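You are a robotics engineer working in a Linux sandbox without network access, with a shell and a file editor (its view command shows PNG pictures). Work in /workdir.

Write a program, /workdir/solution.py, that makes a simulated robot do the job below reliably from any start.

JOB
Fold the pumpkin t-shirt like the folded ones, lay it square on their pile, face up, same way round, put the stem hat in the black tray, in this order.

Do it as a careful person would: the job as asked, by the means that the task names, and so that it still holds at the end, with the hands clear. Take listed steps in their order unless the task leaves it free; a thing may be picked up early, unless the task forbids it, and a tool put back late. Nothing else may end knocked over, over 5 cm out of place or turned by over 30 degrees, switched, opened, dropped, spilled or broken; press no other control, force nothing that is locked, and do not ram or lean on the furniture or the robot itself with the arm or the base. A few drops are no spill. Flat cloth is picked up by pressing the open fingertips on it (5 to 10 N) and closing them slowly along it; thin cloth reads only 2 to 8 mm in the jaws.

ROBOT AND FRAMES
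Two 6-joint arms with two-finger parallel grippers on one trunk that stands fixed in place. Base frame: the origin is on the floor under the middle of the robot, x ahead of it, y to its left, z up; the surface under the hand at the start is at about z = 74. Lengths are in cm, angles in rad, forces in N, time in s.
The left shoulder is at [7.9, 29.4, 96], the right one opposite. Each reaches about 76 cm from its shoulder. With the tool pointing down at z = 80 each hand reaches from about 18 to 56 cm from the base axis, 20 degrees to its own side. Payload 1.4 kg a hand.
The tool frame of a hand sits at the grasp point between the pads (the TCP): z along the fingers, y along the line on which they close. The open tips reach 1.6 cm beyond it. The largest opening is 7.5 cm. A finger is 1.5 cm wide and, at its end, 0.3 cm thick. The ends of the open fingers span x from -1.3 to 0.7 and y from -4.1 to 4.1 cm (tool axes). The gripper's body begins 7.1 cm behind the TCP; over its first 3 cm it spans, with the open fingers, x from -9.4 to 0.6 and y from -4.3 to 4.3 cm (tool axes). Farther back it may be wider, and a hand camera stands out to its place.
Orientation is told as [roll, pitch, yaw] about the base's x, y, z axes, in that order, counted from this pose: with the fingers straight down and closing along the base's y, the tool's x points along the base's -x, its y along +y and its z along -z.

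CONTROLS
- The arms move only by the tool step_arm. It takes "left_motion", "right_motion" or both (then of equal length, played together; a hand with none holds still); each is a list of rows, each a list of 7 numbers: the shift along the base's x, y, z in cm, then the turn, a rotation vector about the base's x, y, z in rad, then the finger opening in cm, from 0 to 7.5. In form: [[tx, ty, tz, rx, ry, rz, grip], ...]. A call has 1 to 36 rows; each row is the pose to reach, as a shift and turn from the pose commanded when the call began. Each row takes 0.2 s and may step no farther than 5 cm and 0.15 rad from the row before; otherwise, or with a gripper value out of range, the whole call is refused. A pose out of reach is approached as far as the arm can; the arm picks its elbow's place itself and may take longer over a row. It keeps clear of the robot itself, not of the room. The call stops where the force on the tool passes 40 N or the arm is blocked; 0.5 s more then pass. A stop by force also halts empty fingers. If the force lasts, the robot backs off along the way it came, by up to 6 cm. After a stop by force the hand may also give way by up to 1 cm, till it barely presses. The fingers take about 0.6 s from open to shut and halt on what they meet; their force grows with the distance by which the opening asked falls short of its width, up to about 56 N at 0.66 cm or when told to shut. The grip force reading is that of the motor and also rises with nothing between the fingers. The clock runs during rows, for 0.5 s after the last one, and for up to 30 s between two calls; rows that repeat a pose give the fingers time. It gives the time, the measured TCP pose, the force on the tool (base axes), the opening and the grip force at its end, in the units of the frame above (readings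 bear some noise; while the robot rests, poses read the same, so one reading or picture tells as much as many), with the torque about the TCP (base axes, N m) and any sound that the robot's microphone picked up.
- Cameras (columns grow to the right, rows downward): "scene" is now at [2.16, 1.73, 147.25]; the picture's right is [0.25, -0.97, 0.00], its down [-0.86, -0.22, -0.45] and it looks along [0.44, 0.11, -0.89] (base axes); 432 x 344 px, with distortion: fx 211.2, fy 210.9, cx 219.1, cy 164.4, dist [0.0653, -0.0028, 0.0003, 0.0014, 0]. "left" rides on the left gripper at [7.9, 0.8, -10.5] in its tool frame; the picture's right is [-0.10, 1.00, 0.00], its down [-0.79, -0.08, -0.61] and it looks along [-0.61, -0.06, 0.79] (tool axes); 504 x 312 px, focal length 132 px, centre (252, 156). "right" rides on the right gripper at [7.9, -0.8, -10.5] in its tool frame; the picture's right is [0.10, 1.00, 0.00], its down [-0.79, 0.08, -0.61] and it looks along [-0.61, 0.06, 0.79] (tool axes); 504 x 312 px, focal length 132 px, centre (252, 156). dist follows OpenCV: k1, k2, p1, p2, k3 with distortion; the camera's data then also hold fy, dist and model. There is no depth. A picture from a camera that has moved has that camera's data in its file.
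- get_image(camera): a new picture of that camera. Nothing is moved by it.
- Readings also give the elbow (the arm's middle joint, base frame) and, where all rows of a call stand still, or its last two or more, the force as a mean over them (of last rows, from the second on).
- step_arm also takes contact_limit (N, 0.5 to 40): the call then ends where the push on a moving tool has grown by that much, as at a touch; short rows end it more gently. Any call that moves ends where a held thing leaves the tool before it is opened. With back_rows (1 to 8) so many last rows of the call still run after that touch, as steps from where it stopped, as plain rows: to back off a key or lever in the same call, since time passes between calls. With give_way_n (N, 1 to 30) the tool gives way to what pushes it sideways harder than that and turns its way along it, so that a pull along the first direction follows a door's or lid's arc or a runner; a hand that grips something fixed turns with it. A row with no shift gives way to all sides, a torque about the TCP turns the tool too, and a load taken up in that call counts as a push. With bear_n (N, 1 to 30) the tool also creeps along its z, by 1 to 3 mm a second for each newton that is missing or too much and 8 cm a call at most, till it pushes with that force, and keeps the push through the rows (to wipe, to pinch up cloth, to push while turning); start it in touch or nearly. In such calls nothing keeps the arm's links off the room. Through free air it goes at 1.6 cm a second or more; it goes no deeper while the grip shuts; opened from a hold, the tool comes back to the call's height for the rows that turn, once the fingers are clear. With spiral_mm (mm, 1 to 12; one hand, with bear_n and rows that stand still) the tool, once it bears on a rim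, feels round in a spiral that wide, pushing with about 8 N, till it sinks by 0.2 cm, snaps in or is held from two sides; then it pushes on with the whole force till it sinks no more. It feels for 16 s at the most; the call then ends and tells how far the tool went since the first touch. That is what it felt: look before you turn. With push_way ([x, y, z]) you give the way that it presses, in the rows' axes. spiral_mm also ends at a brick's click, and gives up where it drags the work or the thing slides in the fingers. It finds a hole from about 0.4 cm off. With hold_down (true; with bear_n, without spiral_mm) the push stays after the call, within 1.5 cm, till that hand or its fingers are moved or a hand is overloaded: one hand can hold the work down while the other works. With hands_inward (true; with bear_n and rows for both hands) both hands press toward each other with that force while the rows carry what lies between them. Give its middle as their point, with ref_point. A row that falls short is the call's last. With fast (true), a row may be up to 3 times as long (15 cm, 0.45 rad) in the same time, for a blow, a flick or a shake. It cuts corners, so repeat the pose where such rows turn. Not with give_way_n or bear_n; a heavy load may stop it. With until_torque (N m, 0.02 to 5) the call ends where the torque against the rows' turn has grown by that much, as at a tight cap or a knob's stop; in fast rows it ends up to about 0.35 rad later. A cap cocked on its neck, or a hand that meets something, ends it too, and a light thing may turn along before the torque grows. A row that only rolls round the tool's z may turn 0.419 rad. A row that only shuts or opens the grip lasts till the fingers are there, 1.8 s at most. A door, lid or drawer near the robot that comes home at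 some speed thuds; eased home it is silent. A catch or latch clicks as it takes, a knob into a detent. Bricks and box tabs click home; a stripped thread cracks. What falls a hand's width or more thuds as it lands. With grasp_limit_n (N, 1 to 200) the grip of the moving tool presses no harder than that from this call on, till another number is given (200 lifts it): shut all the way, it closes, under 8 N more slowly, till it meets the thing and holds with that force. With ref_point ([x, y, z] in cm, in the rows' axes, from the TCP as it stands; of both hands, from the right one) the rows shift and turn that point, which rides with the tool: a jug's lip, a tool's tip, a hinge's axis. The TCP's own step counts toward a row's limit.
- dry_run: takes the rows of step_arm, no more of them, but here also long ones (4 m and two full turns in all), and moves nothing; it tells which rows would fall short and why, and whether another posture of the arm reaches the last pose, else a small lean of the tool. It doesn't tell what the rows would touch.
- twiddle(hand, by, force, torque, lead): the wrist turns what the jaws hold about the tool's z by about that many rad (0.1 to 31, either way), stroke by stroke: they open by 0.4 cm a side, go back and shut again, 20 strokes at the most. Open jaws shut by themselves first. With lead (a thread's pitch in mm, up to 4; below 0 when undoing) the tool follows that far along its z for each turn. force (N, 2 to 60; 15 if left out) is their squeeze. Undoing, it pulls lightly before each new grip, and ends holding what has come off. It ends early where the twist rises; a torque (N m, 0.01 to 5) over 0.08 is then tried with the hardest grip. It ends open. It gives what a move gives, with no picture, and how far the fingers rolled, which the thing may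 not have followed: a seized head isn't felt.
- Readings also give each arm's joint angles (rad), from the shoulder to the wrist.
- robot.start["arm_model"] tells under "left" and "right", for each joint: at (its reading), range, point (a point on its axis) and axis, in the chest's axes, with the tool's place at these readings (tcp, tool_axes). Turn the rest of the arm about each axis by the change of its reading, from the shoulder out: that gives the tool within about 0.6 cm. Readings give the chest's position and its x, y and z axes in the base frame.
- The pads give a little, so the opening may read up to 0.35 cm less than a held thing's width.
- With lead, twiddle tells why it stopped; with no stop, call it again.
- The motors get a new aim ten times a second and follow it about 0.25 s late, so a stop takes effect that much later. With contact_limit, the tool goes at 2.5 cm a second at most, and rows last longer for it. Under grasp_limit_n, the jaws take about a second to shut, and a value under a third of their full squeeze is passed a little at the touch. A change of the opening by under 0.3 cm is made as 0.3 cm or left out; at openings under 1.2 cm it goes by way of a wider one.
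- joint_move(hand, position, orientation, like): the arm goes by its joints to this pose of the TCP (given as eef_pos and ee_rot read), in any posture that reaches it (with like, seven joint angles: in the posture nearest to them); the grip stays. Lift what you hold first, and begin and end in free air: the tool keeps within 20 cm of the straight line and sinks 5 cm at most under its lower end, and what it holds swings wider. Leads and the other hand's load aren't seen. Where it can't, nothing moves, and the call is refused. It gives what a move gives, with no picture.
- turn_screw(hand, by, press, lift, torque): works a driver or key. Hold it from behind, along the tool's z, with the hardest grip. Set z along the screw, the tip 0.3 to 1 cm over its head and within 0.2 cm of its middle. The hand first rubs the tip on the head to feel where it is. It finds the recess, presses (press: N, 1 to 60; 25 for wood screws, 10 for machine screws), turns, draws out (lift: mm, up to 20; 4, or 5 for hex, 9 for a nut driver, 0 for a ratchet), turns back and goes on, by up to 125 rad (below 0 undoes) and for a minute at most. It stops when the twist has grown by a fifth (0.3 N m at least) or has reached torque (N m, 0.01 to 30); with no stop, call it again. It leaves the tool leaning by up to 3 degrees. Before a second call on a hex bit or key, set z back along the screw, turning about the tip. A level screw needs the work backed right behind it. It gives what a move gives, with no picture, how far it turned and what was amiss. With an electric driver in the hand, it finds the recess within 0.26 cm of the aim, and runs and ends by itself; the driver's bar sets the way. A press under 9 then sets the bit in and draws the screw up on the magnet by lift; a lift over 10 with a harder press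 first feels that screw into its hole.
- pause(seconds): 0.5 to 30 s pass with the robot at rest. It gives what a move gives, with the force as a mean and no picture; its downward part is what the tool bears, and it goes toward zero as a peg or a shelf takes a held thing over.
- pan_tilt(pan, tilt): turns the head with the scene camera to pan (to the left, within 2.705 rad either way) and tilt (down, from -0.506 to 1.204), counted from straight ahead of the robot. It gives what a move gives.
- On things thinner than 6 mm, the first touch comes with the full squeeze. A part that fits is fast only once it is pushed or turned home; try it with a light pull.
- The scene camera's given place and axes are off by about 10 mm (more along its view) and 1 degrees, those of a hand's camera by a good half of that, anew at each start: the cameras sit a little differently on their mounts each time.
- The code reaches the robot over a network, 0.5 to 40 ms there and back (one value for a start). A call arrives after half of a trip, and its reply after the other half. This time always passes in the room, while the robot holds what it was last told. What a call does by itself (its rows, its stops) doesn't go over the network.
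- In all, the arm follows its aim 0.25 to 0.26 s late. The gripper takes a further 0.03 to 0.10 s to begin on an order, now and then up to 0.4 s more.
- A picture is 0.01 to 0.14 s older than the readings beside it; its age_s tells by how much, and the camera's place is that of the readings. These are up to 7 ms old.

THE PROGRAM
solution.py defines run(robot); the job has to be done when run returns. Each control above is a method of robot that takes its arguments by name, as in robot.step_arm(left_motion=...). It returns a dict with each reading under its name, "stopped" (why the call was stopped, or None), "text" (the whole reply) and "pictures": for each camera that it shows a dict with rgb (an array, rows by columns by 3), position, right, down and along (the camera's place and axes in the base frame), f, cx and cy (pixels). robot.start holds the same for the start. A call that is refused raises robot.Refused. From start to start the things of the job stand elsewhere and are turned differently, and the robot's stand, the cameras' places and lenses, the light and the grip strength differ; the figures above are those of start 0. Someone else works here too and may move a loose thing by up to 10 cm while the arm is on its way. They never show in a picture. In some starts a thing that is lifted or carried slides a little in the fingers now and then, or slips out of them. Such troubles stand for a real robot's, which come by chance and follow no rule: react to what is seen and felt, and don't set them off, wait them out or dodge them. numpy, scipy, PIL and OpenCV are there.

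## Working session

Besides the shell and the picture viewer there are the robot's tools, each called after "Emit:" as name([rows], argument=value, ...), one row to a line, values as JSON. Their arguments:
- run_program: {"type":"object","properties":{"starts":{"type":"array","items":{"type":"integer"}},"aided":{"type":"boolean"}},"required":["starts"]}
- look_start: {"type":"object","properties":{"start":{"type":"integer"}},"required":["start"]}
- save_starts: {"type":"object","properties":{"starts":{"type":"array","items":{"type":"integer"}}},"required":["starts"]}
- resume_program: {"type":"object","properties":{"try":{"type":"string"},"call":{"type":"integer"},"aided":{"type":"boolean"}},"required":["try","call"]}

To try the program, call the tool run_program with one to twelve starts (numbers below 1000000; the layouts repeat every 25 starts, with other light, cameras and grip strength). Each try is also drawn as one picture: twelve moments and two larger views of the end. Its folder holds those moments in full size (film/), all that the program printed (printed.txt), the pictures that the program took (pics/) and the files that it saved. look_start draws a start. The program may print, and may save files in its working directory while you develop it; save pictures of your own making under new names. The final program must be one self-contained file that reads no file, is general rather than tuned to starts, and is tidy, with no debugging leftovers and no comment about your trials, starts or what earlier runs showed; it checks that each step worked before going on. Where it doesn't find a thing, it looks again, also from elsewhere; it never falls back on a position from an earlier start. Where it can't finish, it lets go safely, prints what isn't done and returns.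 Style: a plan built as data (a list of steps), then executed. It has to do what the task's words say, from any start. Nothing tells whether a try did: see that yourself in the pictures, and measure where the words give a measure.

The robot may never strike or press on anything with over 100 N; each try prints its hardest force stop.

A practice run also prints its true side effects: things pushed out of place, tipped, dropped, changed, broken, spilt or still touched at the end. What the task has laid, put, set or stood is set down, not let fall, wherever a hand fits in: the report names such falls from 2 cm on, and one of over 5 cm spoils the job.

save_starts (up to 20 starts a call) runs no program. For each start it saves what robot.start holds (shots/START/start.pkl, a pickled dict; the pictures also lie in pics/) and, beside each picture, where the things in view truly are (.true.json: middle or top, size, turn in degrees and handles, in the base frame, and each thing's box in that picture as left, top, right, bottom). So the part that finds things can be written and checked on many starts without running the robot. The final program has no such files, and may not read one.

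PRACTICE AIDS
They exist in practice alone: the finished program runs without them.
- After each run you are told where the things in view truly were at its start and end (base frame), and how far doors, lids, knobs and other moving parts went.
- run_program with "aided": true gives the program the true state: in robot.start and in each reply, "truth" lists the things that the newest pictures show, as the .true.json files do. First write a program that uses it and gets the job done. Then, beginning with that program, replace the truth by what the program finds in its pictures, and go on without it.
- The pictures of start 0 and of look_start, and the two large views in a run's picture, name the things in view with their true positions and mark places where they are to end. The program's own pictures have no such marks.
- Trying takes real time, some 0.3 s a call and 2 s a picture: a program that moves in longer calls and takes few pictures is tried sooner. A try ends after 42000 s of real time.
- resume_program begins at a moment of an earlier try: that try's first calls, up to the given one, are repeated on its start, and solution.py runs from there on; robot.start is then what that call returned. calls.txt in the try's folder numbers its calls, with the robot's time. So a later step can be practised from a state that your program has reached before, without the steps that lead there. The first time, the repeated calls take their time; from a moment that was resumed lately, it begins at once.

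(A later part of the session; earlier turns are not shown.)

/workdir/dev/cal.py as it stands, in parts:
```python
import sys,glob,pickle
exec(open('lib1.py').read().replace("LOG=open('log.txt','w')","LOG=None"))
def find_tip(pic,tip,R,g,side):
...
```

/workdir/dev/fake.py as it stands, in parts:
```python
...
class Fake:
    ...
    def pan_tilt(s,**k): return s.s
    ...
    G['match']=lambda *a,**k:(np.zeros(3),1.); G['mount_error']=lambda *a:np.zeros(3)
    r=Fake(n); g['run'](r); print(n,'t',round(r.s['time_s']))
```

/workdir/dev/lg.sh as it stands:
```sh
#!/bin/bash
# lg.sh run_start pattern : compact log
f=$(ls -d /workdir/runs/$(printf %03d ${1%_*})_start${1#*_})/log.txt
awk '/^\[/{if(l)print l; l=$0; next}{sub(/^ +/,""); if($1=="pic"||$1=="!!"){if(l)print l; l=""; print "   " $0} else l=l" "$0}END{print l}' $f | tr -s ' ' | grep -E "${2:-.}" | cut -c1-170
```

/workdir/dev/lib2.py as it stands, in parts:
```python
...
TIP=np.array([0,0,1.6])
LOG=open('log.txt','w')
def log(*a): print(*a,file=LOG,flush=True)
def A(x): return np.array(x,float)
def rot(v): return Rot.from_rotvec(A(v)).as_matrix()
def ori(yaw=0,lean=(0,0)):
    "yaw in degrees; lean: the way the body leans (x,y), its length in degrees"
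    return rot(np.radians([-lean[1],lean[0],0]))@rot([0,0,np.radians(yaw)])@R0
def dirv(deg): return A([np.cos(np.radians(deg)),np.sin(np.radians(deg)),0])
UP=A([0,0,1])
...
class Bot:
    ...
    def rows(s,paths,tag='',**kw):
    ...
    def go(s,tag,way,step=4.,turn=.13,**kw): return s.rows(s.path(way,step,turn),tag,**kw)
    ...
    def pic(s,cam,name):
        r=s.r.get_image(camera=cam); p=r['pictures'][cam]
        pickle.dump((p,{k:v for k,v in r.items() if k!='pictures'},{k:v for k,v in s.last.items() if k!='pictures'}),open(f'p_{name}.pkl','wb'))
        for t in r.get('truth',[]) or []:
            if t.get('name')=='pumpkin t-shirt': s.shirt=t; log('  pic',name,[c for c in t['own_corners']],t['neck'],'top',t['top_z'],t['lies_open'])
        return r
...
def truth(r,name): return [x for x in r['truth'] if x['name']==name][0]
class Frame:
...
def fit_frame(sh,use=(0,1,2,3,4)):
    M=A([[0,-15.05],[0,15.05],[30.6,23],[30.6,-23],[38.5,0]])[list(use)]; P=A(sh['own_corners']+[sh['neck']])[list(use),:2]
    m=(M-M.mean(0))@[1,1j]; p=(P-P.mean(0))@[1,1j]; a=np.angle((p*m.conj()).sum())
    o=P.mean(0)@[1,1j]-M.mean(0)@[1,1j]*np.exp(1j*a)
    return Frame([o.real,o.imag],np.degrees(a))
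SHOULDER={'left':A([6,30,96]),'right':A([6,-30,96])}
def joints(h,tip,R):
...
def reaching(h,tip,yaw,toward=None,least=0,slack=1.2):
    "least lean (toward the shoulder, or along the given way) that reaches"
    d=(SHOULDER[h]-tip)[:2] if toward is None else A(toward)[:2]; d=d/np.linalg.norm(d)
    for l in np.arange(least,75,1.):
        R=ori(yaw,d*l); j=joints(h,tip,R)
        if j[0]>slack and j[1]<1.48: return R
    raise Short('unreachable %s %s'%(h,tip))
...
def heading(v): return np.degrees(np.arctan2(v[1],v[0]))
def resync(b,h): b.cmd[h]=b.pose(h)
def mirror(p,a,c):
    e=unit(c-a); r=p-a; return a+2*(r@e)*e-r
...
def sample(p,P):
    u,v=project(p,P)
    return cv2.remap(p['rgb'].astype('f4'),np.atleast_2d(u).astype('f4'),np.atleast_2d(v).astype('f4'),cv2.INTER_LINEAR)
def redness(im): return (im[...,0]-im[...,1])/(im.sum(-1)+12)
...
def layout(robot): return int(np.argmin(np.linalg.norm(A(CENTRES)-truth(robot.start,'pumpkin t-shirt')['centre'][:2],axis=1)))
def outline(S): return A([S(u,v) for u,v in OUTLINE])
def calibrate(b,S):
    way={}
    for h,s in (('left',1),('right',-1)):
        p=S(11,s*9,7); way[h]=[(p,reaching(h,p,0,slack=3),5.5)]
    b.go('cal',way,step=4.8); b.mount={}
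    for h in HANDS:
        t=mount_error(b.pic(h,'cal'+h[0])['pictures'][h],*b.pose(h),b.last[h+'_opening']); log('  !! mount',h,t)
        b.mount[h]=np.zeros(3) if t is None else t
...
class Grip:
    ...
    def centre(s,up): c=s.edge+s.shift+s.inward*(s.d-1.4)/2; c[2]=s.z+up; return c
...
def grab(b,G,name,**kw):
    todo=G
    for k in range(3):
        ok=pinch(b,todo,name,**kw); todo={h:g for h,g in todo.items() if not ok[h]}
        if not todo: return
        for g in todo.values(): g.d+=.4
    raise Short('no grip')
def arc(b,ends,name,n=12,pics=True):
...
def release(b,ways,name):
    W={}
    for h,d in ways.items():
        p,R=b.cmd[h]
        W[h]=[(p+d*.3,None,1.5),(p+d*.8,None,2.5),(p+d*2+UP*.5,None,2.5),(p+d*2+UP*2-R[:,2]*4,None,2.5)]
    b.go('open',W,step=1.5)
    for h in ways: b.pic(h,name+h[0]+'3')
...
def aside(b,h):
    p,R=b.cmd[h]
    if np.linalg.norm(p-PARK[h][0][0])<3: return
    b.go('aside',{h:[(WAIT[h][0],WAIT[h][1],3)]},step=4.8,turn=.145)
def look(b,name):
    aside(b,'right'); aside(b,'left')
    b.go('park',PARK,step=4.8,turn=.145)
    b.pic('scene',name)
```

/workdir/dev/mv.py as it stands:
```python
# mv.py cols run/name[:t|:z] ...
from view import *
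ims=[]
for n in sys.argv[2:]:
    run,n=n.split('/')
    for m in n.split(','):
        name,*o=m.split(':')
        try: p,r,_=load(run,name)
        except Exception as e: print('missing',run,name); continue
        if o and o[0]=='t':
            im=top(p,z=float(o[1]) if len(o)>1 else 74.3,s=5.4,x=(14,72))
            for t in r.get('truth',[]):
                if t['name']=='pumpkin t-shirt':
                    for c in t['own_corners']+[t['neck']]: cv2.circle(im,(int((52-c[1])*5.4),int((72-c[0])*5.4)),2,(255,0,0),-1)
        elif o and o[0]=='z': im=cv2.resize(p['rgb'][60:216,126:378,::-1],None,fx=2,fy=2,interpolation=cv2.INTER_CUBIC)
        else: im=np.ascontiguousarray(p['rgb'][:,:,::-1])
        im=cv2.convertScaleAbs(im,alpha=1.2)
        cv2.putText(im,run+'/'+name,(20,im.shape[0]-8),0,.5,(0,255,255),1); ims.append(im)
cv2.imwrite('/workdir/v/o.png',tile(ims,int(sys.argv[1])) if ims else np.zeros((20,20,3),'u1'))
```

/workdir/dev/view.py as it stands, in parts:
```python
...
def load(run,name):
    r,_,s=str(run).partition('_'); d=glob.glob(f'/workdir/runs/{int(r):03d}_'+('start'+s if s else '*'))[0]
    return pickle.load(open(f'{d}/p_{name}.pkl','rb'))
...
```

View /workdir/v/o.png

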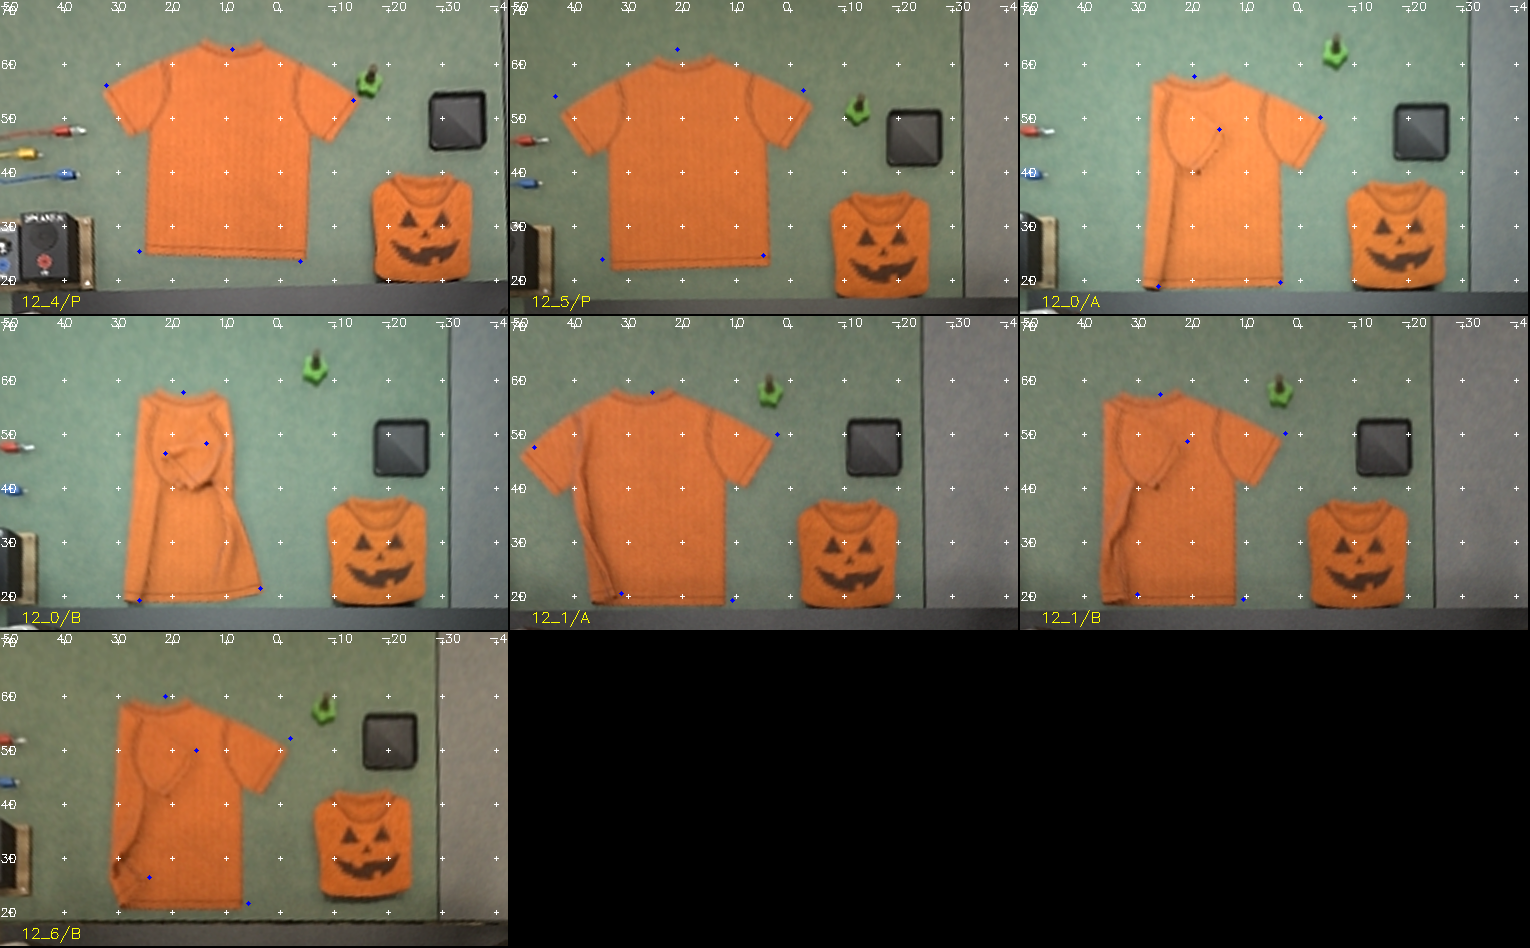

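```bash
cd /workdir/dev; python3 mv.py 3 12_0/am,al2,al3,bm,bl2,bl3 12_1/al1,al2,al3; ./lg.sh 12_0 'pinch|ease|arc|aim|press' | cut -c1-130; for r in 4 5 8 10; do echo == $r; ./lg.sh 12_$r 'pinch|reach|STOP' | cut -c1-200| tail -5; done
```

```text
 !! aim left [-0.1 1.3 0. ] 0.98 e -1.12 side 0.49 z -2.74
 !! aim left [-0.4 1.5 0. ] 0.99 e -0.38 side 0.13 z 0.32
 !! aim left [-0.4 1.5 0. ] 0.99 e 0.04 side 0.0 z 0.29
[11.1] press l [49.12 42.41 74.14] [ 0.7 -0.8 0. ] F [0.1, 0.0, 3.1] o 3.71 0.1 cmd [48.68 42.3 74.14]
[12.8] pinch l [49.11 41.21 74.12] [ 1.3 -0.9 0.2] F [-0.1, 2.3, 4.0] o 0.2 50.8 cmd [48.68 40.32 74.12]
[13.8] ease l [48.28 40.2 74.44] [ 0.6 1.2 -0.1] F [0.7, 0.2, -0.9] o 0.2 50.0 cmd [48.68 40.02 76.62]
[16.5] arc1 l [48.83 29.27 84.59] [-0.1 0.4 0.2] F [2.7, 0.6, -0.9] o 0.2 51.8 cmd [48.69 29.25 84.43]
[19.1] arc2 l [49.75 18.1 78.04] [-0.9 -1.6 0.4] F [-0.3, 0.0, 0.5] o 0.2 51.4 cmd [49.11 18.29 76.42]
 !! aim left [-0.3 -2.8 0. ] 0.98 e -2.79 side 0.73 z -2.95
 !! aim left [ 0. -3. 0.] 0.98 e 0.14 side 0.21 z -0.09
[34.3] press l [49.69 -6.04 74.91] [ -0.8 -18.7 -25.9] F [1.9, -1.6, 4.7] o 3.83 0.1 cmd [49.17 -5.65 74.91]
[36.0] pinch l [50.48 -5.13 74.96] [ -1.5 -19.4 -25.8] F [0.3, -2.3, 4.4] o 0.16 56.2 cmd [50.08 -3.77 74.96]
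[37.0] ease l [50.11 -3.82 75.39] [ -0.9 -17.2 -25.6] F [-1.5, 1.2, 0.1] o 0.16 56.2 cmd [50.21 -3.5 77.46]
[39.7] arc1 l [50.42 7.23 85.75] [-2. -9.3 0.5] F [1.0, -0.6, 0.6] o 0.16 56.0 cmd [50.07 7.33 85.33]
[42.3] arc2 l [50.58 18.42 78.43] [ 0. -1.8 26.9] F [-0.5, -0.3, 0.7] o 0.16 55.6 cmd [50.03 18.49 77.26]
== 4
[32.0] pinch l [54.47 31.35 74.17] [ 0.4 -6.9 -3.1] F [1.3, 1.2, 3.8] o 0.21 40.9 cmd [54.25 30.74 74.17] r [29.59 18.92 74.03] [ -0.2 -40. 86.3] F [-1.4, -1.3, 0.8] o 0.
[41.2] pinch r [30.02 18.72 74.09] [ -0.7 -41.6 86.9] F [-0.4, -1.5, 1.3] o 0.0 38.2 cmd [29.93 18.26 74.09]
[50.5] pinch r [30.36 18.45 73.75] [ -1.3 -41.4 87.1] F [0.3, -1.1, 0.5] o 0.0 40.9 cmd [30.09 18.07 73.75]
== 5
 !! right hand out of reach, approached as far as the arm can: row 1 (row 1: the arm would meet the other arm; short by 1.1 cm and 0.0 rad)
== 8
 !! right hand out of reach, approached as far as the arm can: row 2 (row 2: the arm would meet the other arm; short by 1.4 cm and 0.0 rad)
== 10
[16.5] pinch l [57.44 36.68 74.25] [ 1.4 -13. -2.2] F [1.2, 2.1, 5.3] o 0.13 52.0 cmd [56.96 35.65 74.25] r [29.45 32. 75.15] [ -1.2 -43.4 89. ] F [-1.7, -2.3, 3.4] o 0.0
 !! right hand out of reach, approached as far as the arm can: row 2 (row 2: the arm would meet the other arm; short by 3.5 cm and 0.017 rad)
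```

View /workdir/v/o.png

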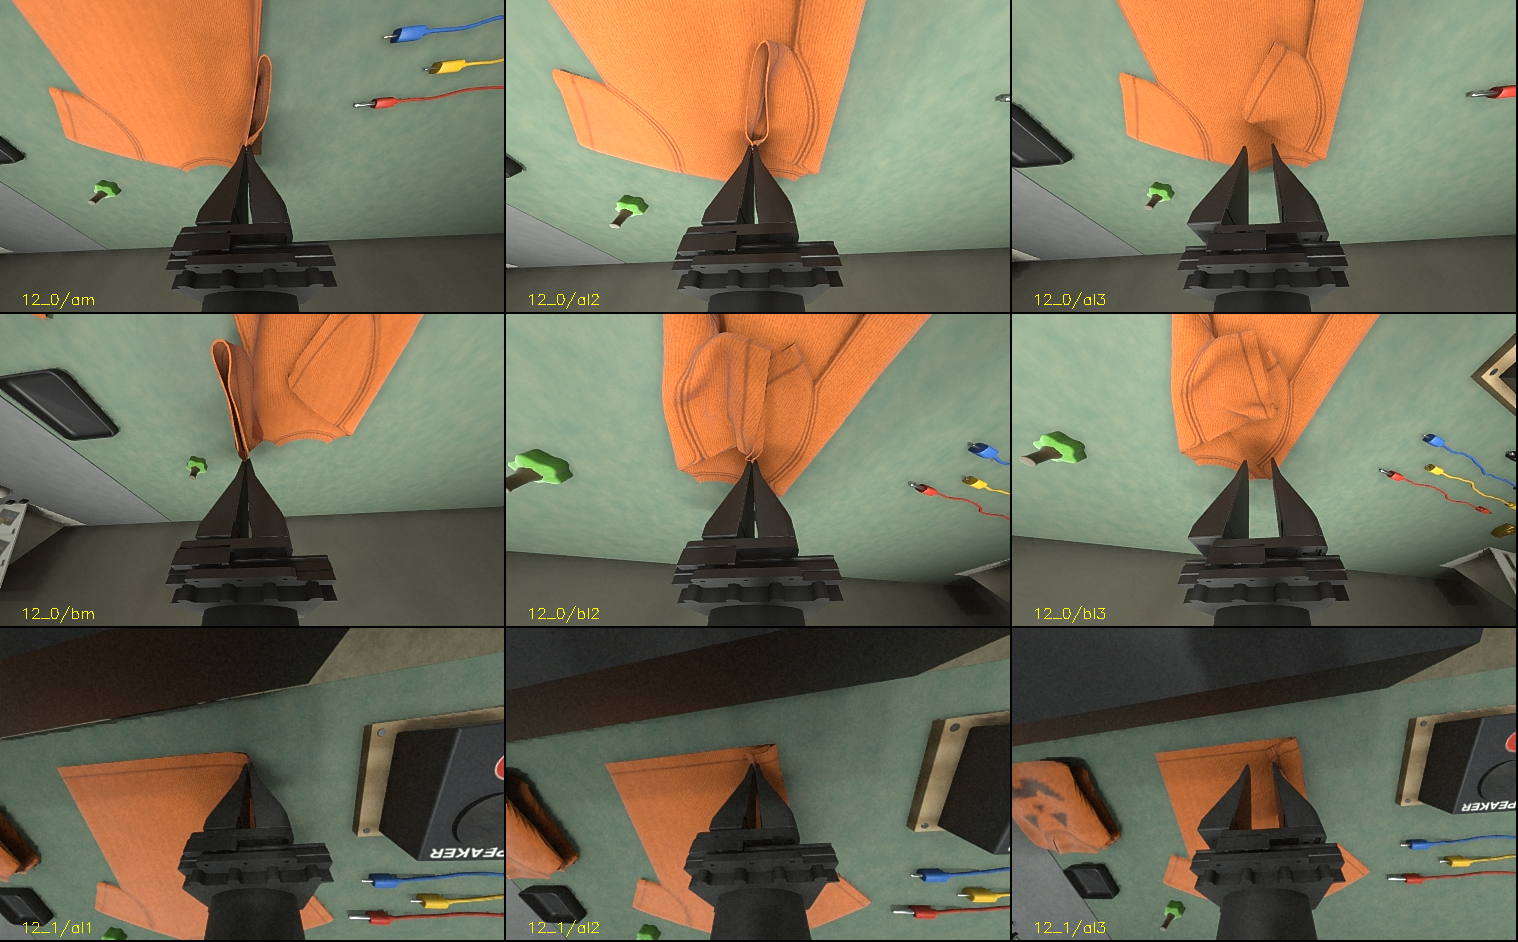

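```bash
cd /workdir/dev
cat >> lib2.py <<'E'
def blob(p,near,z=74.6):
    k=.25; X,Y=np.meshgrid(np.arange(14,75,k),np.arange(-42,52,k))
    im=sample(p,np.stack([X,Y,np.full_like(X,z)],-1))
    m=cv2.morphologyEx((redness(im)>.11).astype('u1'),cv2.MORPH_OPEN,np.ones((3,3)))
    n,lab,st,c=cv2.connectedComponentsWithStats(m)
    c=c*k+[14,-42]; ok=[i for i in range(1,n) if st[i,4]*k*k>120]
    i=min(ok,key=lambda i:np.linalg.norm(c[i]-near[:2]))
    return np.stack([X[lab==i],Y[lab==i]],1)
def rect(P,deg):
    best=None
    for a in deg+np.arange(-25,25,.5):
        q=P@A([dirv(a)[:2],dirv(a+90)[:2]]).T; lo,hi=np.percentile(q,1.5,0),np.percentile(q,98.5,0)
        if best is None or np.prod(hi-lo)<best[0]: best=(np.prod(hi-lo),a,(lo+hi)/2,(hi-lo)/.97)
    _,a,c,size=best; F=Frame(c[0]*dirv(a)+c[1]*dirv(a+90),a); F.size=size
    log('  !! rect',F.o[:2].round(1),a,size.round(1),'fill',round(len(P)/16/np.prod(size),2)); return F
def box(F,L,W): return A([F(u*L/2,v*W/2) for u,v in ((-1,-1),(-1,1),(1,1),(1,-1))])
E
sed -i "s/^    b.pic('scene',name)$/    return b.pic('scene',name)['pictures']['scene']/" lib2.py
cat > e9.py <<'E'
def F(b,*use): return fit_frame(b.shirt,use or (0,1,2,3,4))
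def press(b,h,p,R,op,force):
    b.go('over',{h:[(p+UP*6-R[:,2],R,op),(p+UP*1.5,R,op)]})
    b.rows({h:[(*b.cmd[h],op)]*7},'press',bear_n=force,push_way=[0,0,-1])
def lift_off(b,h):
    p,R=b.cmd[h]; b.go('up',{h:[(p+UP*3,R,None),(p+UP*4-R[:,2]*4,R,None)]}); resync(b,h)
def pull_out(b,S,d):
    p=S(35.3,0,.4); R=reaching('left',p+S.u*d,S.deg,toward=-S.u,slack=2.5)
    press(b,'left',p,R,4.5,3)
    b.go('slide',{'left':[(b.cmd['left'][0]+S.u*d,R,4.5)]},step=1,bear_n=3,push_way=[0,0,-1]); lift_off(b,'left')
def tip(b,S,s,h,name,du,height,mid,n):
    edge=S(30.1,s*22.7); yaw=S.deg
    if s<0 and h=='left' and edge[1]<-1: yaw-=12
    g=Grip(edge,-s*dirv(yaw+90),reaching(h,edge,yaw,toward=-dirv(yaw),slack=2),2.2,outline(S))
    grab(b,{h:g},name)
    at=g.at-g.shift; end=mirror(at,S(0,s*9),S(38,s*9))+s*S.v*1.5+S.u*du+g.shift*.7; end[2]=g.at[2]+2.3
    R1=reaching(h,end,S.deg,slack=2.5); p0,Ra=b.cmd[h]; rv=Rot.from_matrix(R1@Ra.T).as_rotvec()
    way=[(p0+(end-p0)*(1-np.cos(t))/2+(UP*height+S.u*mid)*np.sin(t),rot(rv*min(1,2*t/np.pi))@Ra,0) for t in np.linspace(0,np.pi,n+1)[1:]]
    b.go('arc',{h:way+way[-1:]},step=2.5 if n>10 else 4.9)
    b.pic(h,name+'2'); release(b,{h:-s*S.v},name)
def fix(b,S,s,name):
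    c=A(b.shirt['own_corners'][(s+1)//2]); c[2]=74
    if abs((c-S.o)@S.v)<12.3: return
    edge=c+S.u*max(1.5,20-c[0]); sq=A([c,c+S.u*12-s*S.v*1.5,c+S.u*12-s*S.v*12,c-s*S.v*12-S.u*((c-S.o)@S.u)])
    g=Grip(edge,-s*S.v,ori(S.deg,S.u[:2]*np.clip((26.5-edge[0])*4.5,0,33)),2.3,sq); grab(b,{'left':g},name)
    end=S(max(1,19.8-S.o[0]),s*5.5)+g.shift; end[2]=g.at[2]+1.5
    arc(b,{'left':(end,ori(S.deg,S.u[:2]*np.clip((26.5-end[0])*4.5,0,33)),3.5)},name,pics=False); release(b,{'left':-s*S.v},name); look(b,name.upper())
SIDES={'left':1,'right':-1}
def side_by_side(h,p,deg,lx=0,least=17):
    s=SIDES[h]
    for l in range(least,46):
        for x in ([lx] if l<30 else [lx,lx-(l-30)*1.5]):
            R=ori(deg-90*s,(dirv(deg)*x+dirv(deg+90)*s*min(l,30))[:2]); j=joints(h,p,R)
            if j[0]>2 and j[1]<1.55: return R
    return reaching(h,p,deg-90*s,least=least,slack=2)
def cross(b,S,w):
    poly=A([S(0,w/2),S(30,w/2),S(30,-w/2),S(0,-w/2)])
    G={h:Grip(S(0,s*max(7.5,w/2-2.2)),S.u,side_by_side(h,S(0,s*7.5),S.deg),2.3,poly,74.7) for h,s in SIDES.items()}
    b.go('near',{h:[(g.centre(9)+S.v*SIDES[h]*5+S.u*4,g.R,5.5)] for h,g in G.items()},step=4.8,turn=.145)
    grab(b,G,'x')
    def way(*w):
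        return {h:[(g.at+S.u*u+UP*z,side_by_side(h,g.at+S.u*u+UP*z,S.deg,lx),0) for u,z,lx in w] for h,g in G.items()}
    b.go('lift',way((.5,6,0),(2,14,-5),(3,22,-15)),step=2.5); b.pic('scene','x1'); b.pic('left','x2')
    e=(A(b.shirt['neck'])-S.o)@S.u-.3-2.3-2.3
    b.go('over',way((e-11,14,-5),(e-5,8,0)),step=2.5); b.pic('left','x3');  b.pic('right','x4')
    e=(A(b.shirt['neck'])-S.o)@S.u-.3-2.3-1.5
    b.go('down',way((e-1,4,0),(e,2.5,0),(e,2.5,0)),step=2); b.pic('left','x5')
    release(b,{h:S.u for h in G},'x')
    b.go('apart',{h:[(b.cmd[h][0]+S.v*s*6+UP*2-S.u*3,None,None)] for h,s in SIDES.items()})
def turn(b,P,goal):
    h='left'; c=P(0,0,2.)
    y0=heading(c-SHOULDER[h])+95; a=-180-(P.deg)
    press(b,h,c,ori(y0),7.4,4); b.pic(h,'t0'); c=b.cmd[h][0]; n=22
    b.rows({h:[(c+A([*(goal-P.o)[:2],0])*k/n,ori(y0+a*k/n*.999),7.4) for k in range(1,n+1)]},'turn',bear_n=4,push_way=[0,0,-1]) if abs(np.radians(a))/n<.149 else b.go('turn',{h:[(c+A([*(goal-P.o)[:2],0])*k/4,ori(y0+a*k/4),7.4) for k in range(1,5)]},bear_n=4,push_way=[0,0,-1])
    b.pic(h,'t1'); lift_off(b,h); b.go('back',{h:[(None,ori(y0-90),None)]},turn=.145)
def transfer2(b,P,T):
    L,W=P.size; poly=box(P,L,W)
    G={h:Grip(P(L/2,s*7.3),-P.u,side_by_side(h,P(L/2,s*7.3),P.deg),2.8,poly,75.) for h,s in SIDES.items()}
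    b.go('near',{h:[(g.centre(9)+P.v*SIDES[h]*5,g.R,5.5)] for h,g in G.items()},step=4.8,turn=.145)
    grab(b,G,'y',force=6); half=np.linalg.norm(G['left'].at-G['right'].at)/2
    def way(*w):
        return {h:[(Q(u,s*half,z),side_by_side(h,Q(u,s*half,z),Q.deg,lx),0) for Q,u,z,lx in w] for h,s in SIDES.items()}
    b.go('lift',way((P,L/2-4,8,0),(P,L/2-10,17,-8),(P,-3,24,-15)),step=2.5); b.pic('scene','y1'); b.pic('left','y2')
    b.go('carry',way((T,8,24,-15),(T,12.5,23,-15),(T,12.5,21,-15)),step=2.5); b.pic('scene','y3')
    e=max(-7.7,20.8-T.o[0])
    b.go('lay',way((T,5,17.5,-5),(T,-2,12,10),(T,e+1.5,8,20),(T,e,6.5,22),(T,e,6.5,22)),step=2); b.pic('left','y4')
    b.go('open',{h:[(None,None,1.5),(None,None,2.8),(b.cmd[h][0]-b.cmd[h][1][:,2]*6,None,2.8),(b.cmd[h][0]-b.cmd[h][1][:,2]*6+UP*2+T.u*3+T.v*s*4,None,2.8)] for h,s in SIDES.items()},step=1.5)
def flip1(b,P,T):
    L,W=P.size; h='right'; edge=P(1,-W/2)
    g=Grip(edge,P.v,reaching(h,edge,P.deg,toward=-P.u,slack=1.5),3.,box(P,L,W),75.); grab(b,{h:g},'y',force=6)
    R=lambda p,l=0: reaching(h,p,T.deg,toward=(-1,0),slack=1.5) if l==0 else ori(T.deg,(0,l))
    W1=[P(1,-W/2+3,8),P(0,-W/2+6,15),P(0,-W/2+6,22)]
    b.go('lift',{h:[(p,reaching(h,p,P.deg,slack=1.5),0) for p in W1]},step=2.5); b.pic('scene','y1'); b.pic(h,'y2')
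    b.go('carry',{h:[(T(1,-11,22),ori(T.deg,(-15,0)),0),(T(1,-11,19.5),ori(T.deg,(-12,0)),0)]},step=2.5); b.pic('scene','y3')
    b.go('lay',{h:[(T(1,v,z),ori(T.deg,(0,l)),0) for v,z,l in ((-4,16,0),(2,11,8),(5.5,8,15),(6.7,6.5,20),(6.7,6.5,20))]},step=2); b.pic(h,'y4')
    release(b,{h:T.v},'y')
def twist1(b,P,T):
    L,W=P.size; h='left'; edge=P(-L/2,0); y0=min(P.deg+90,heading(edge-SHOULDER[h])+112)
    g=Grip(edge,P.u,ori(y0),3.,box(P,L,W),75.); grab(b,{h:g},'y',force=6)
    b.go('lift',{h:[(P(-L/2+4,0,8),None,0),(P(-L/2+10,0,16),None,0),(P(3,0,22),ori(y0,(-12,0)),0)]},step=2.5); b.pic('scene','y1'); b.pic(h,'y2')
    m=(P(3,0,23)+T(10,0,23))/2; q=[m,T(12.5,0,23),T(12.5,0,20.5)]
    b.go('carry',{h:[(p,reaching(h,p,y,slack=2),0) for p,y in zip(q,(0,T.deg-90,T.deg-90))]},step=2.5,turn=.1); b.pic('scene','y3')
    e=max(-7.7,20.8-T.o[0])
    b.go('lay',{h:[(T(u,0,z),side_by_side(h,T(u,0,z),T.deg,lx,0),0) for u,z,lx in ((5,17,-5),(-2,12,10),(e+1.5,8,20),(e,6.5,22),(e,6.5,22))]},step=2); b.pic(h,'y4')
    p,R=b.cmd[h]; b.go('open',{h:[(None,None,1.5),(None,None,2.8),(p-R[:,2]*7,None,2.8),(T(0,10,16),ori(-30,(0,10)),2.8)]},step=2)
VAR={0:(1.2,9,0,12,'turn'),1:(0,11,0,12,'twist'),5:(1.2,11,0,12,'flip'),7:(1.2,9,-3,12,'turn'),9:(1.2,9,0,8,'turn'),6:(1.2,9,2,12,'twist'),4:(0,9,0,12,'flip'),11:(1.2,10,0,12,'turn')}
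def main(b,robot):
    robot.pan_tilt(pan=0.15,tilt=1.05)
    b.shirt=truth(robot.start,'pumpkin t-shirt'); S=F(b); *v,kind=VAR[layout(robot)]
    t=truth(robot.start,'folded pumpkin t-shirt'); T=Frame(t['centre'],t['yaw']+90)
    calibrate(b,S); aside(b,'right')
    tip(b,S,1,'left','a',*v)
    h='right' if S.o[1]<13 else 'left'
    if h=='right': aside(b,'left')
    S=F(b,0,3,4); tip(b,S,-1,h,'b',*v); p=look(b,'B')
    S=Frame(A(b.shirt['neck'])-38.5*S.u,S.deg)
    fix(b,S,1,'c'); fix(b,S,-1,'d')
    if S.o[0]<24.5: pull_out(b,S,25.7-S.o[0])
    Q=rect(blob(look(b,'P'),S(20,0)),S.deg); S=Frame(A(b.shirt['neck'])-38.5*Q.u,Q.deg)
    cross(b,S,Q.size[1]); P=rect(blob(look(b,'X'),S(15,0),75.3),S.deg)
    if kind=='turn':
        turn(b,P,A([34,max(T.o[1]+24,P.o[1]-6),74])); P=rect(blob(look(b,'T'),P.o,75.3),0); transfer2(b,P,T)
    elif kind=='flip': flip1(b,P,T)
    else: twist1(b,P,T)
    look(b,'Y')
def run(robot):
    b=Bot(robot)
    try: main(b,robot)
    except Short as e: print('short',e)
E
cat lib2.py e9.py > ../solution.py
python3 - <<'E'
s=open('fake.py').read()
s=s.replace("    r=Fake(n);","""    def rect(P,deg,G=G):
        F=G['Frame']([35,r.start['truth'][0]['centre'][1]],deg); F.size=np.array([20.,18]); return F
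    if 'blob' in G: G['blob']=lambda *a:None; G['rect']=rect
    r=Fake(n);""")
open('fake.py','w').write(s)
E
python3 fake.py 0 1 4 5 6 7 9 11; cat > t.py <<'E'
exec(open('lib2.py').read().replace("LOG=open('log.txt','w')","LOG=None"))
p,r,l=pickle.load(open('../runs/012_start0/p_B.pkl','rb')); rect(blob(p,A([40,18])),0); rect(blob(p,A([28,-16]),77.5),0)
E
python3 t.py
```

```text
0 t 159
1 t 141
4 t 140
5 t 139
6 t 140
7 t 158
9 t 155
11 t 165
  !! rect [37.9 18. ] 6.0 [37.7 22.4] fill 0.89
  !! rect [ 27.1 -17. ] 2.5 [18.6 16.7] fill 0.98
```

```bash
cd /workdir && ls && wc -l solution.py dev/*.py
```

```text
dev
pics
runs
shots
solution.py
start0
v
  355 solution.py
   30 dev/cal.py
   27 dev/e1.py
   32 dev/e2.py
   25 dev/e3.py
   36 dev/e4.py
   18 dev/e5.py
   81 dev/e6.py
   25 dev/e7.py
   56 dev/e8.py
  109 dev/e9.py
   32 dev/fake.py
   40 dev/kin.py
   84 dev/lib0.py
  214 dev/lib1.py
  246 dev/lib2.py
   19 dev/mv.py
    8 dev/pr.py
    2 dev/t.py
   42 dev/view.py
 1481 total
```

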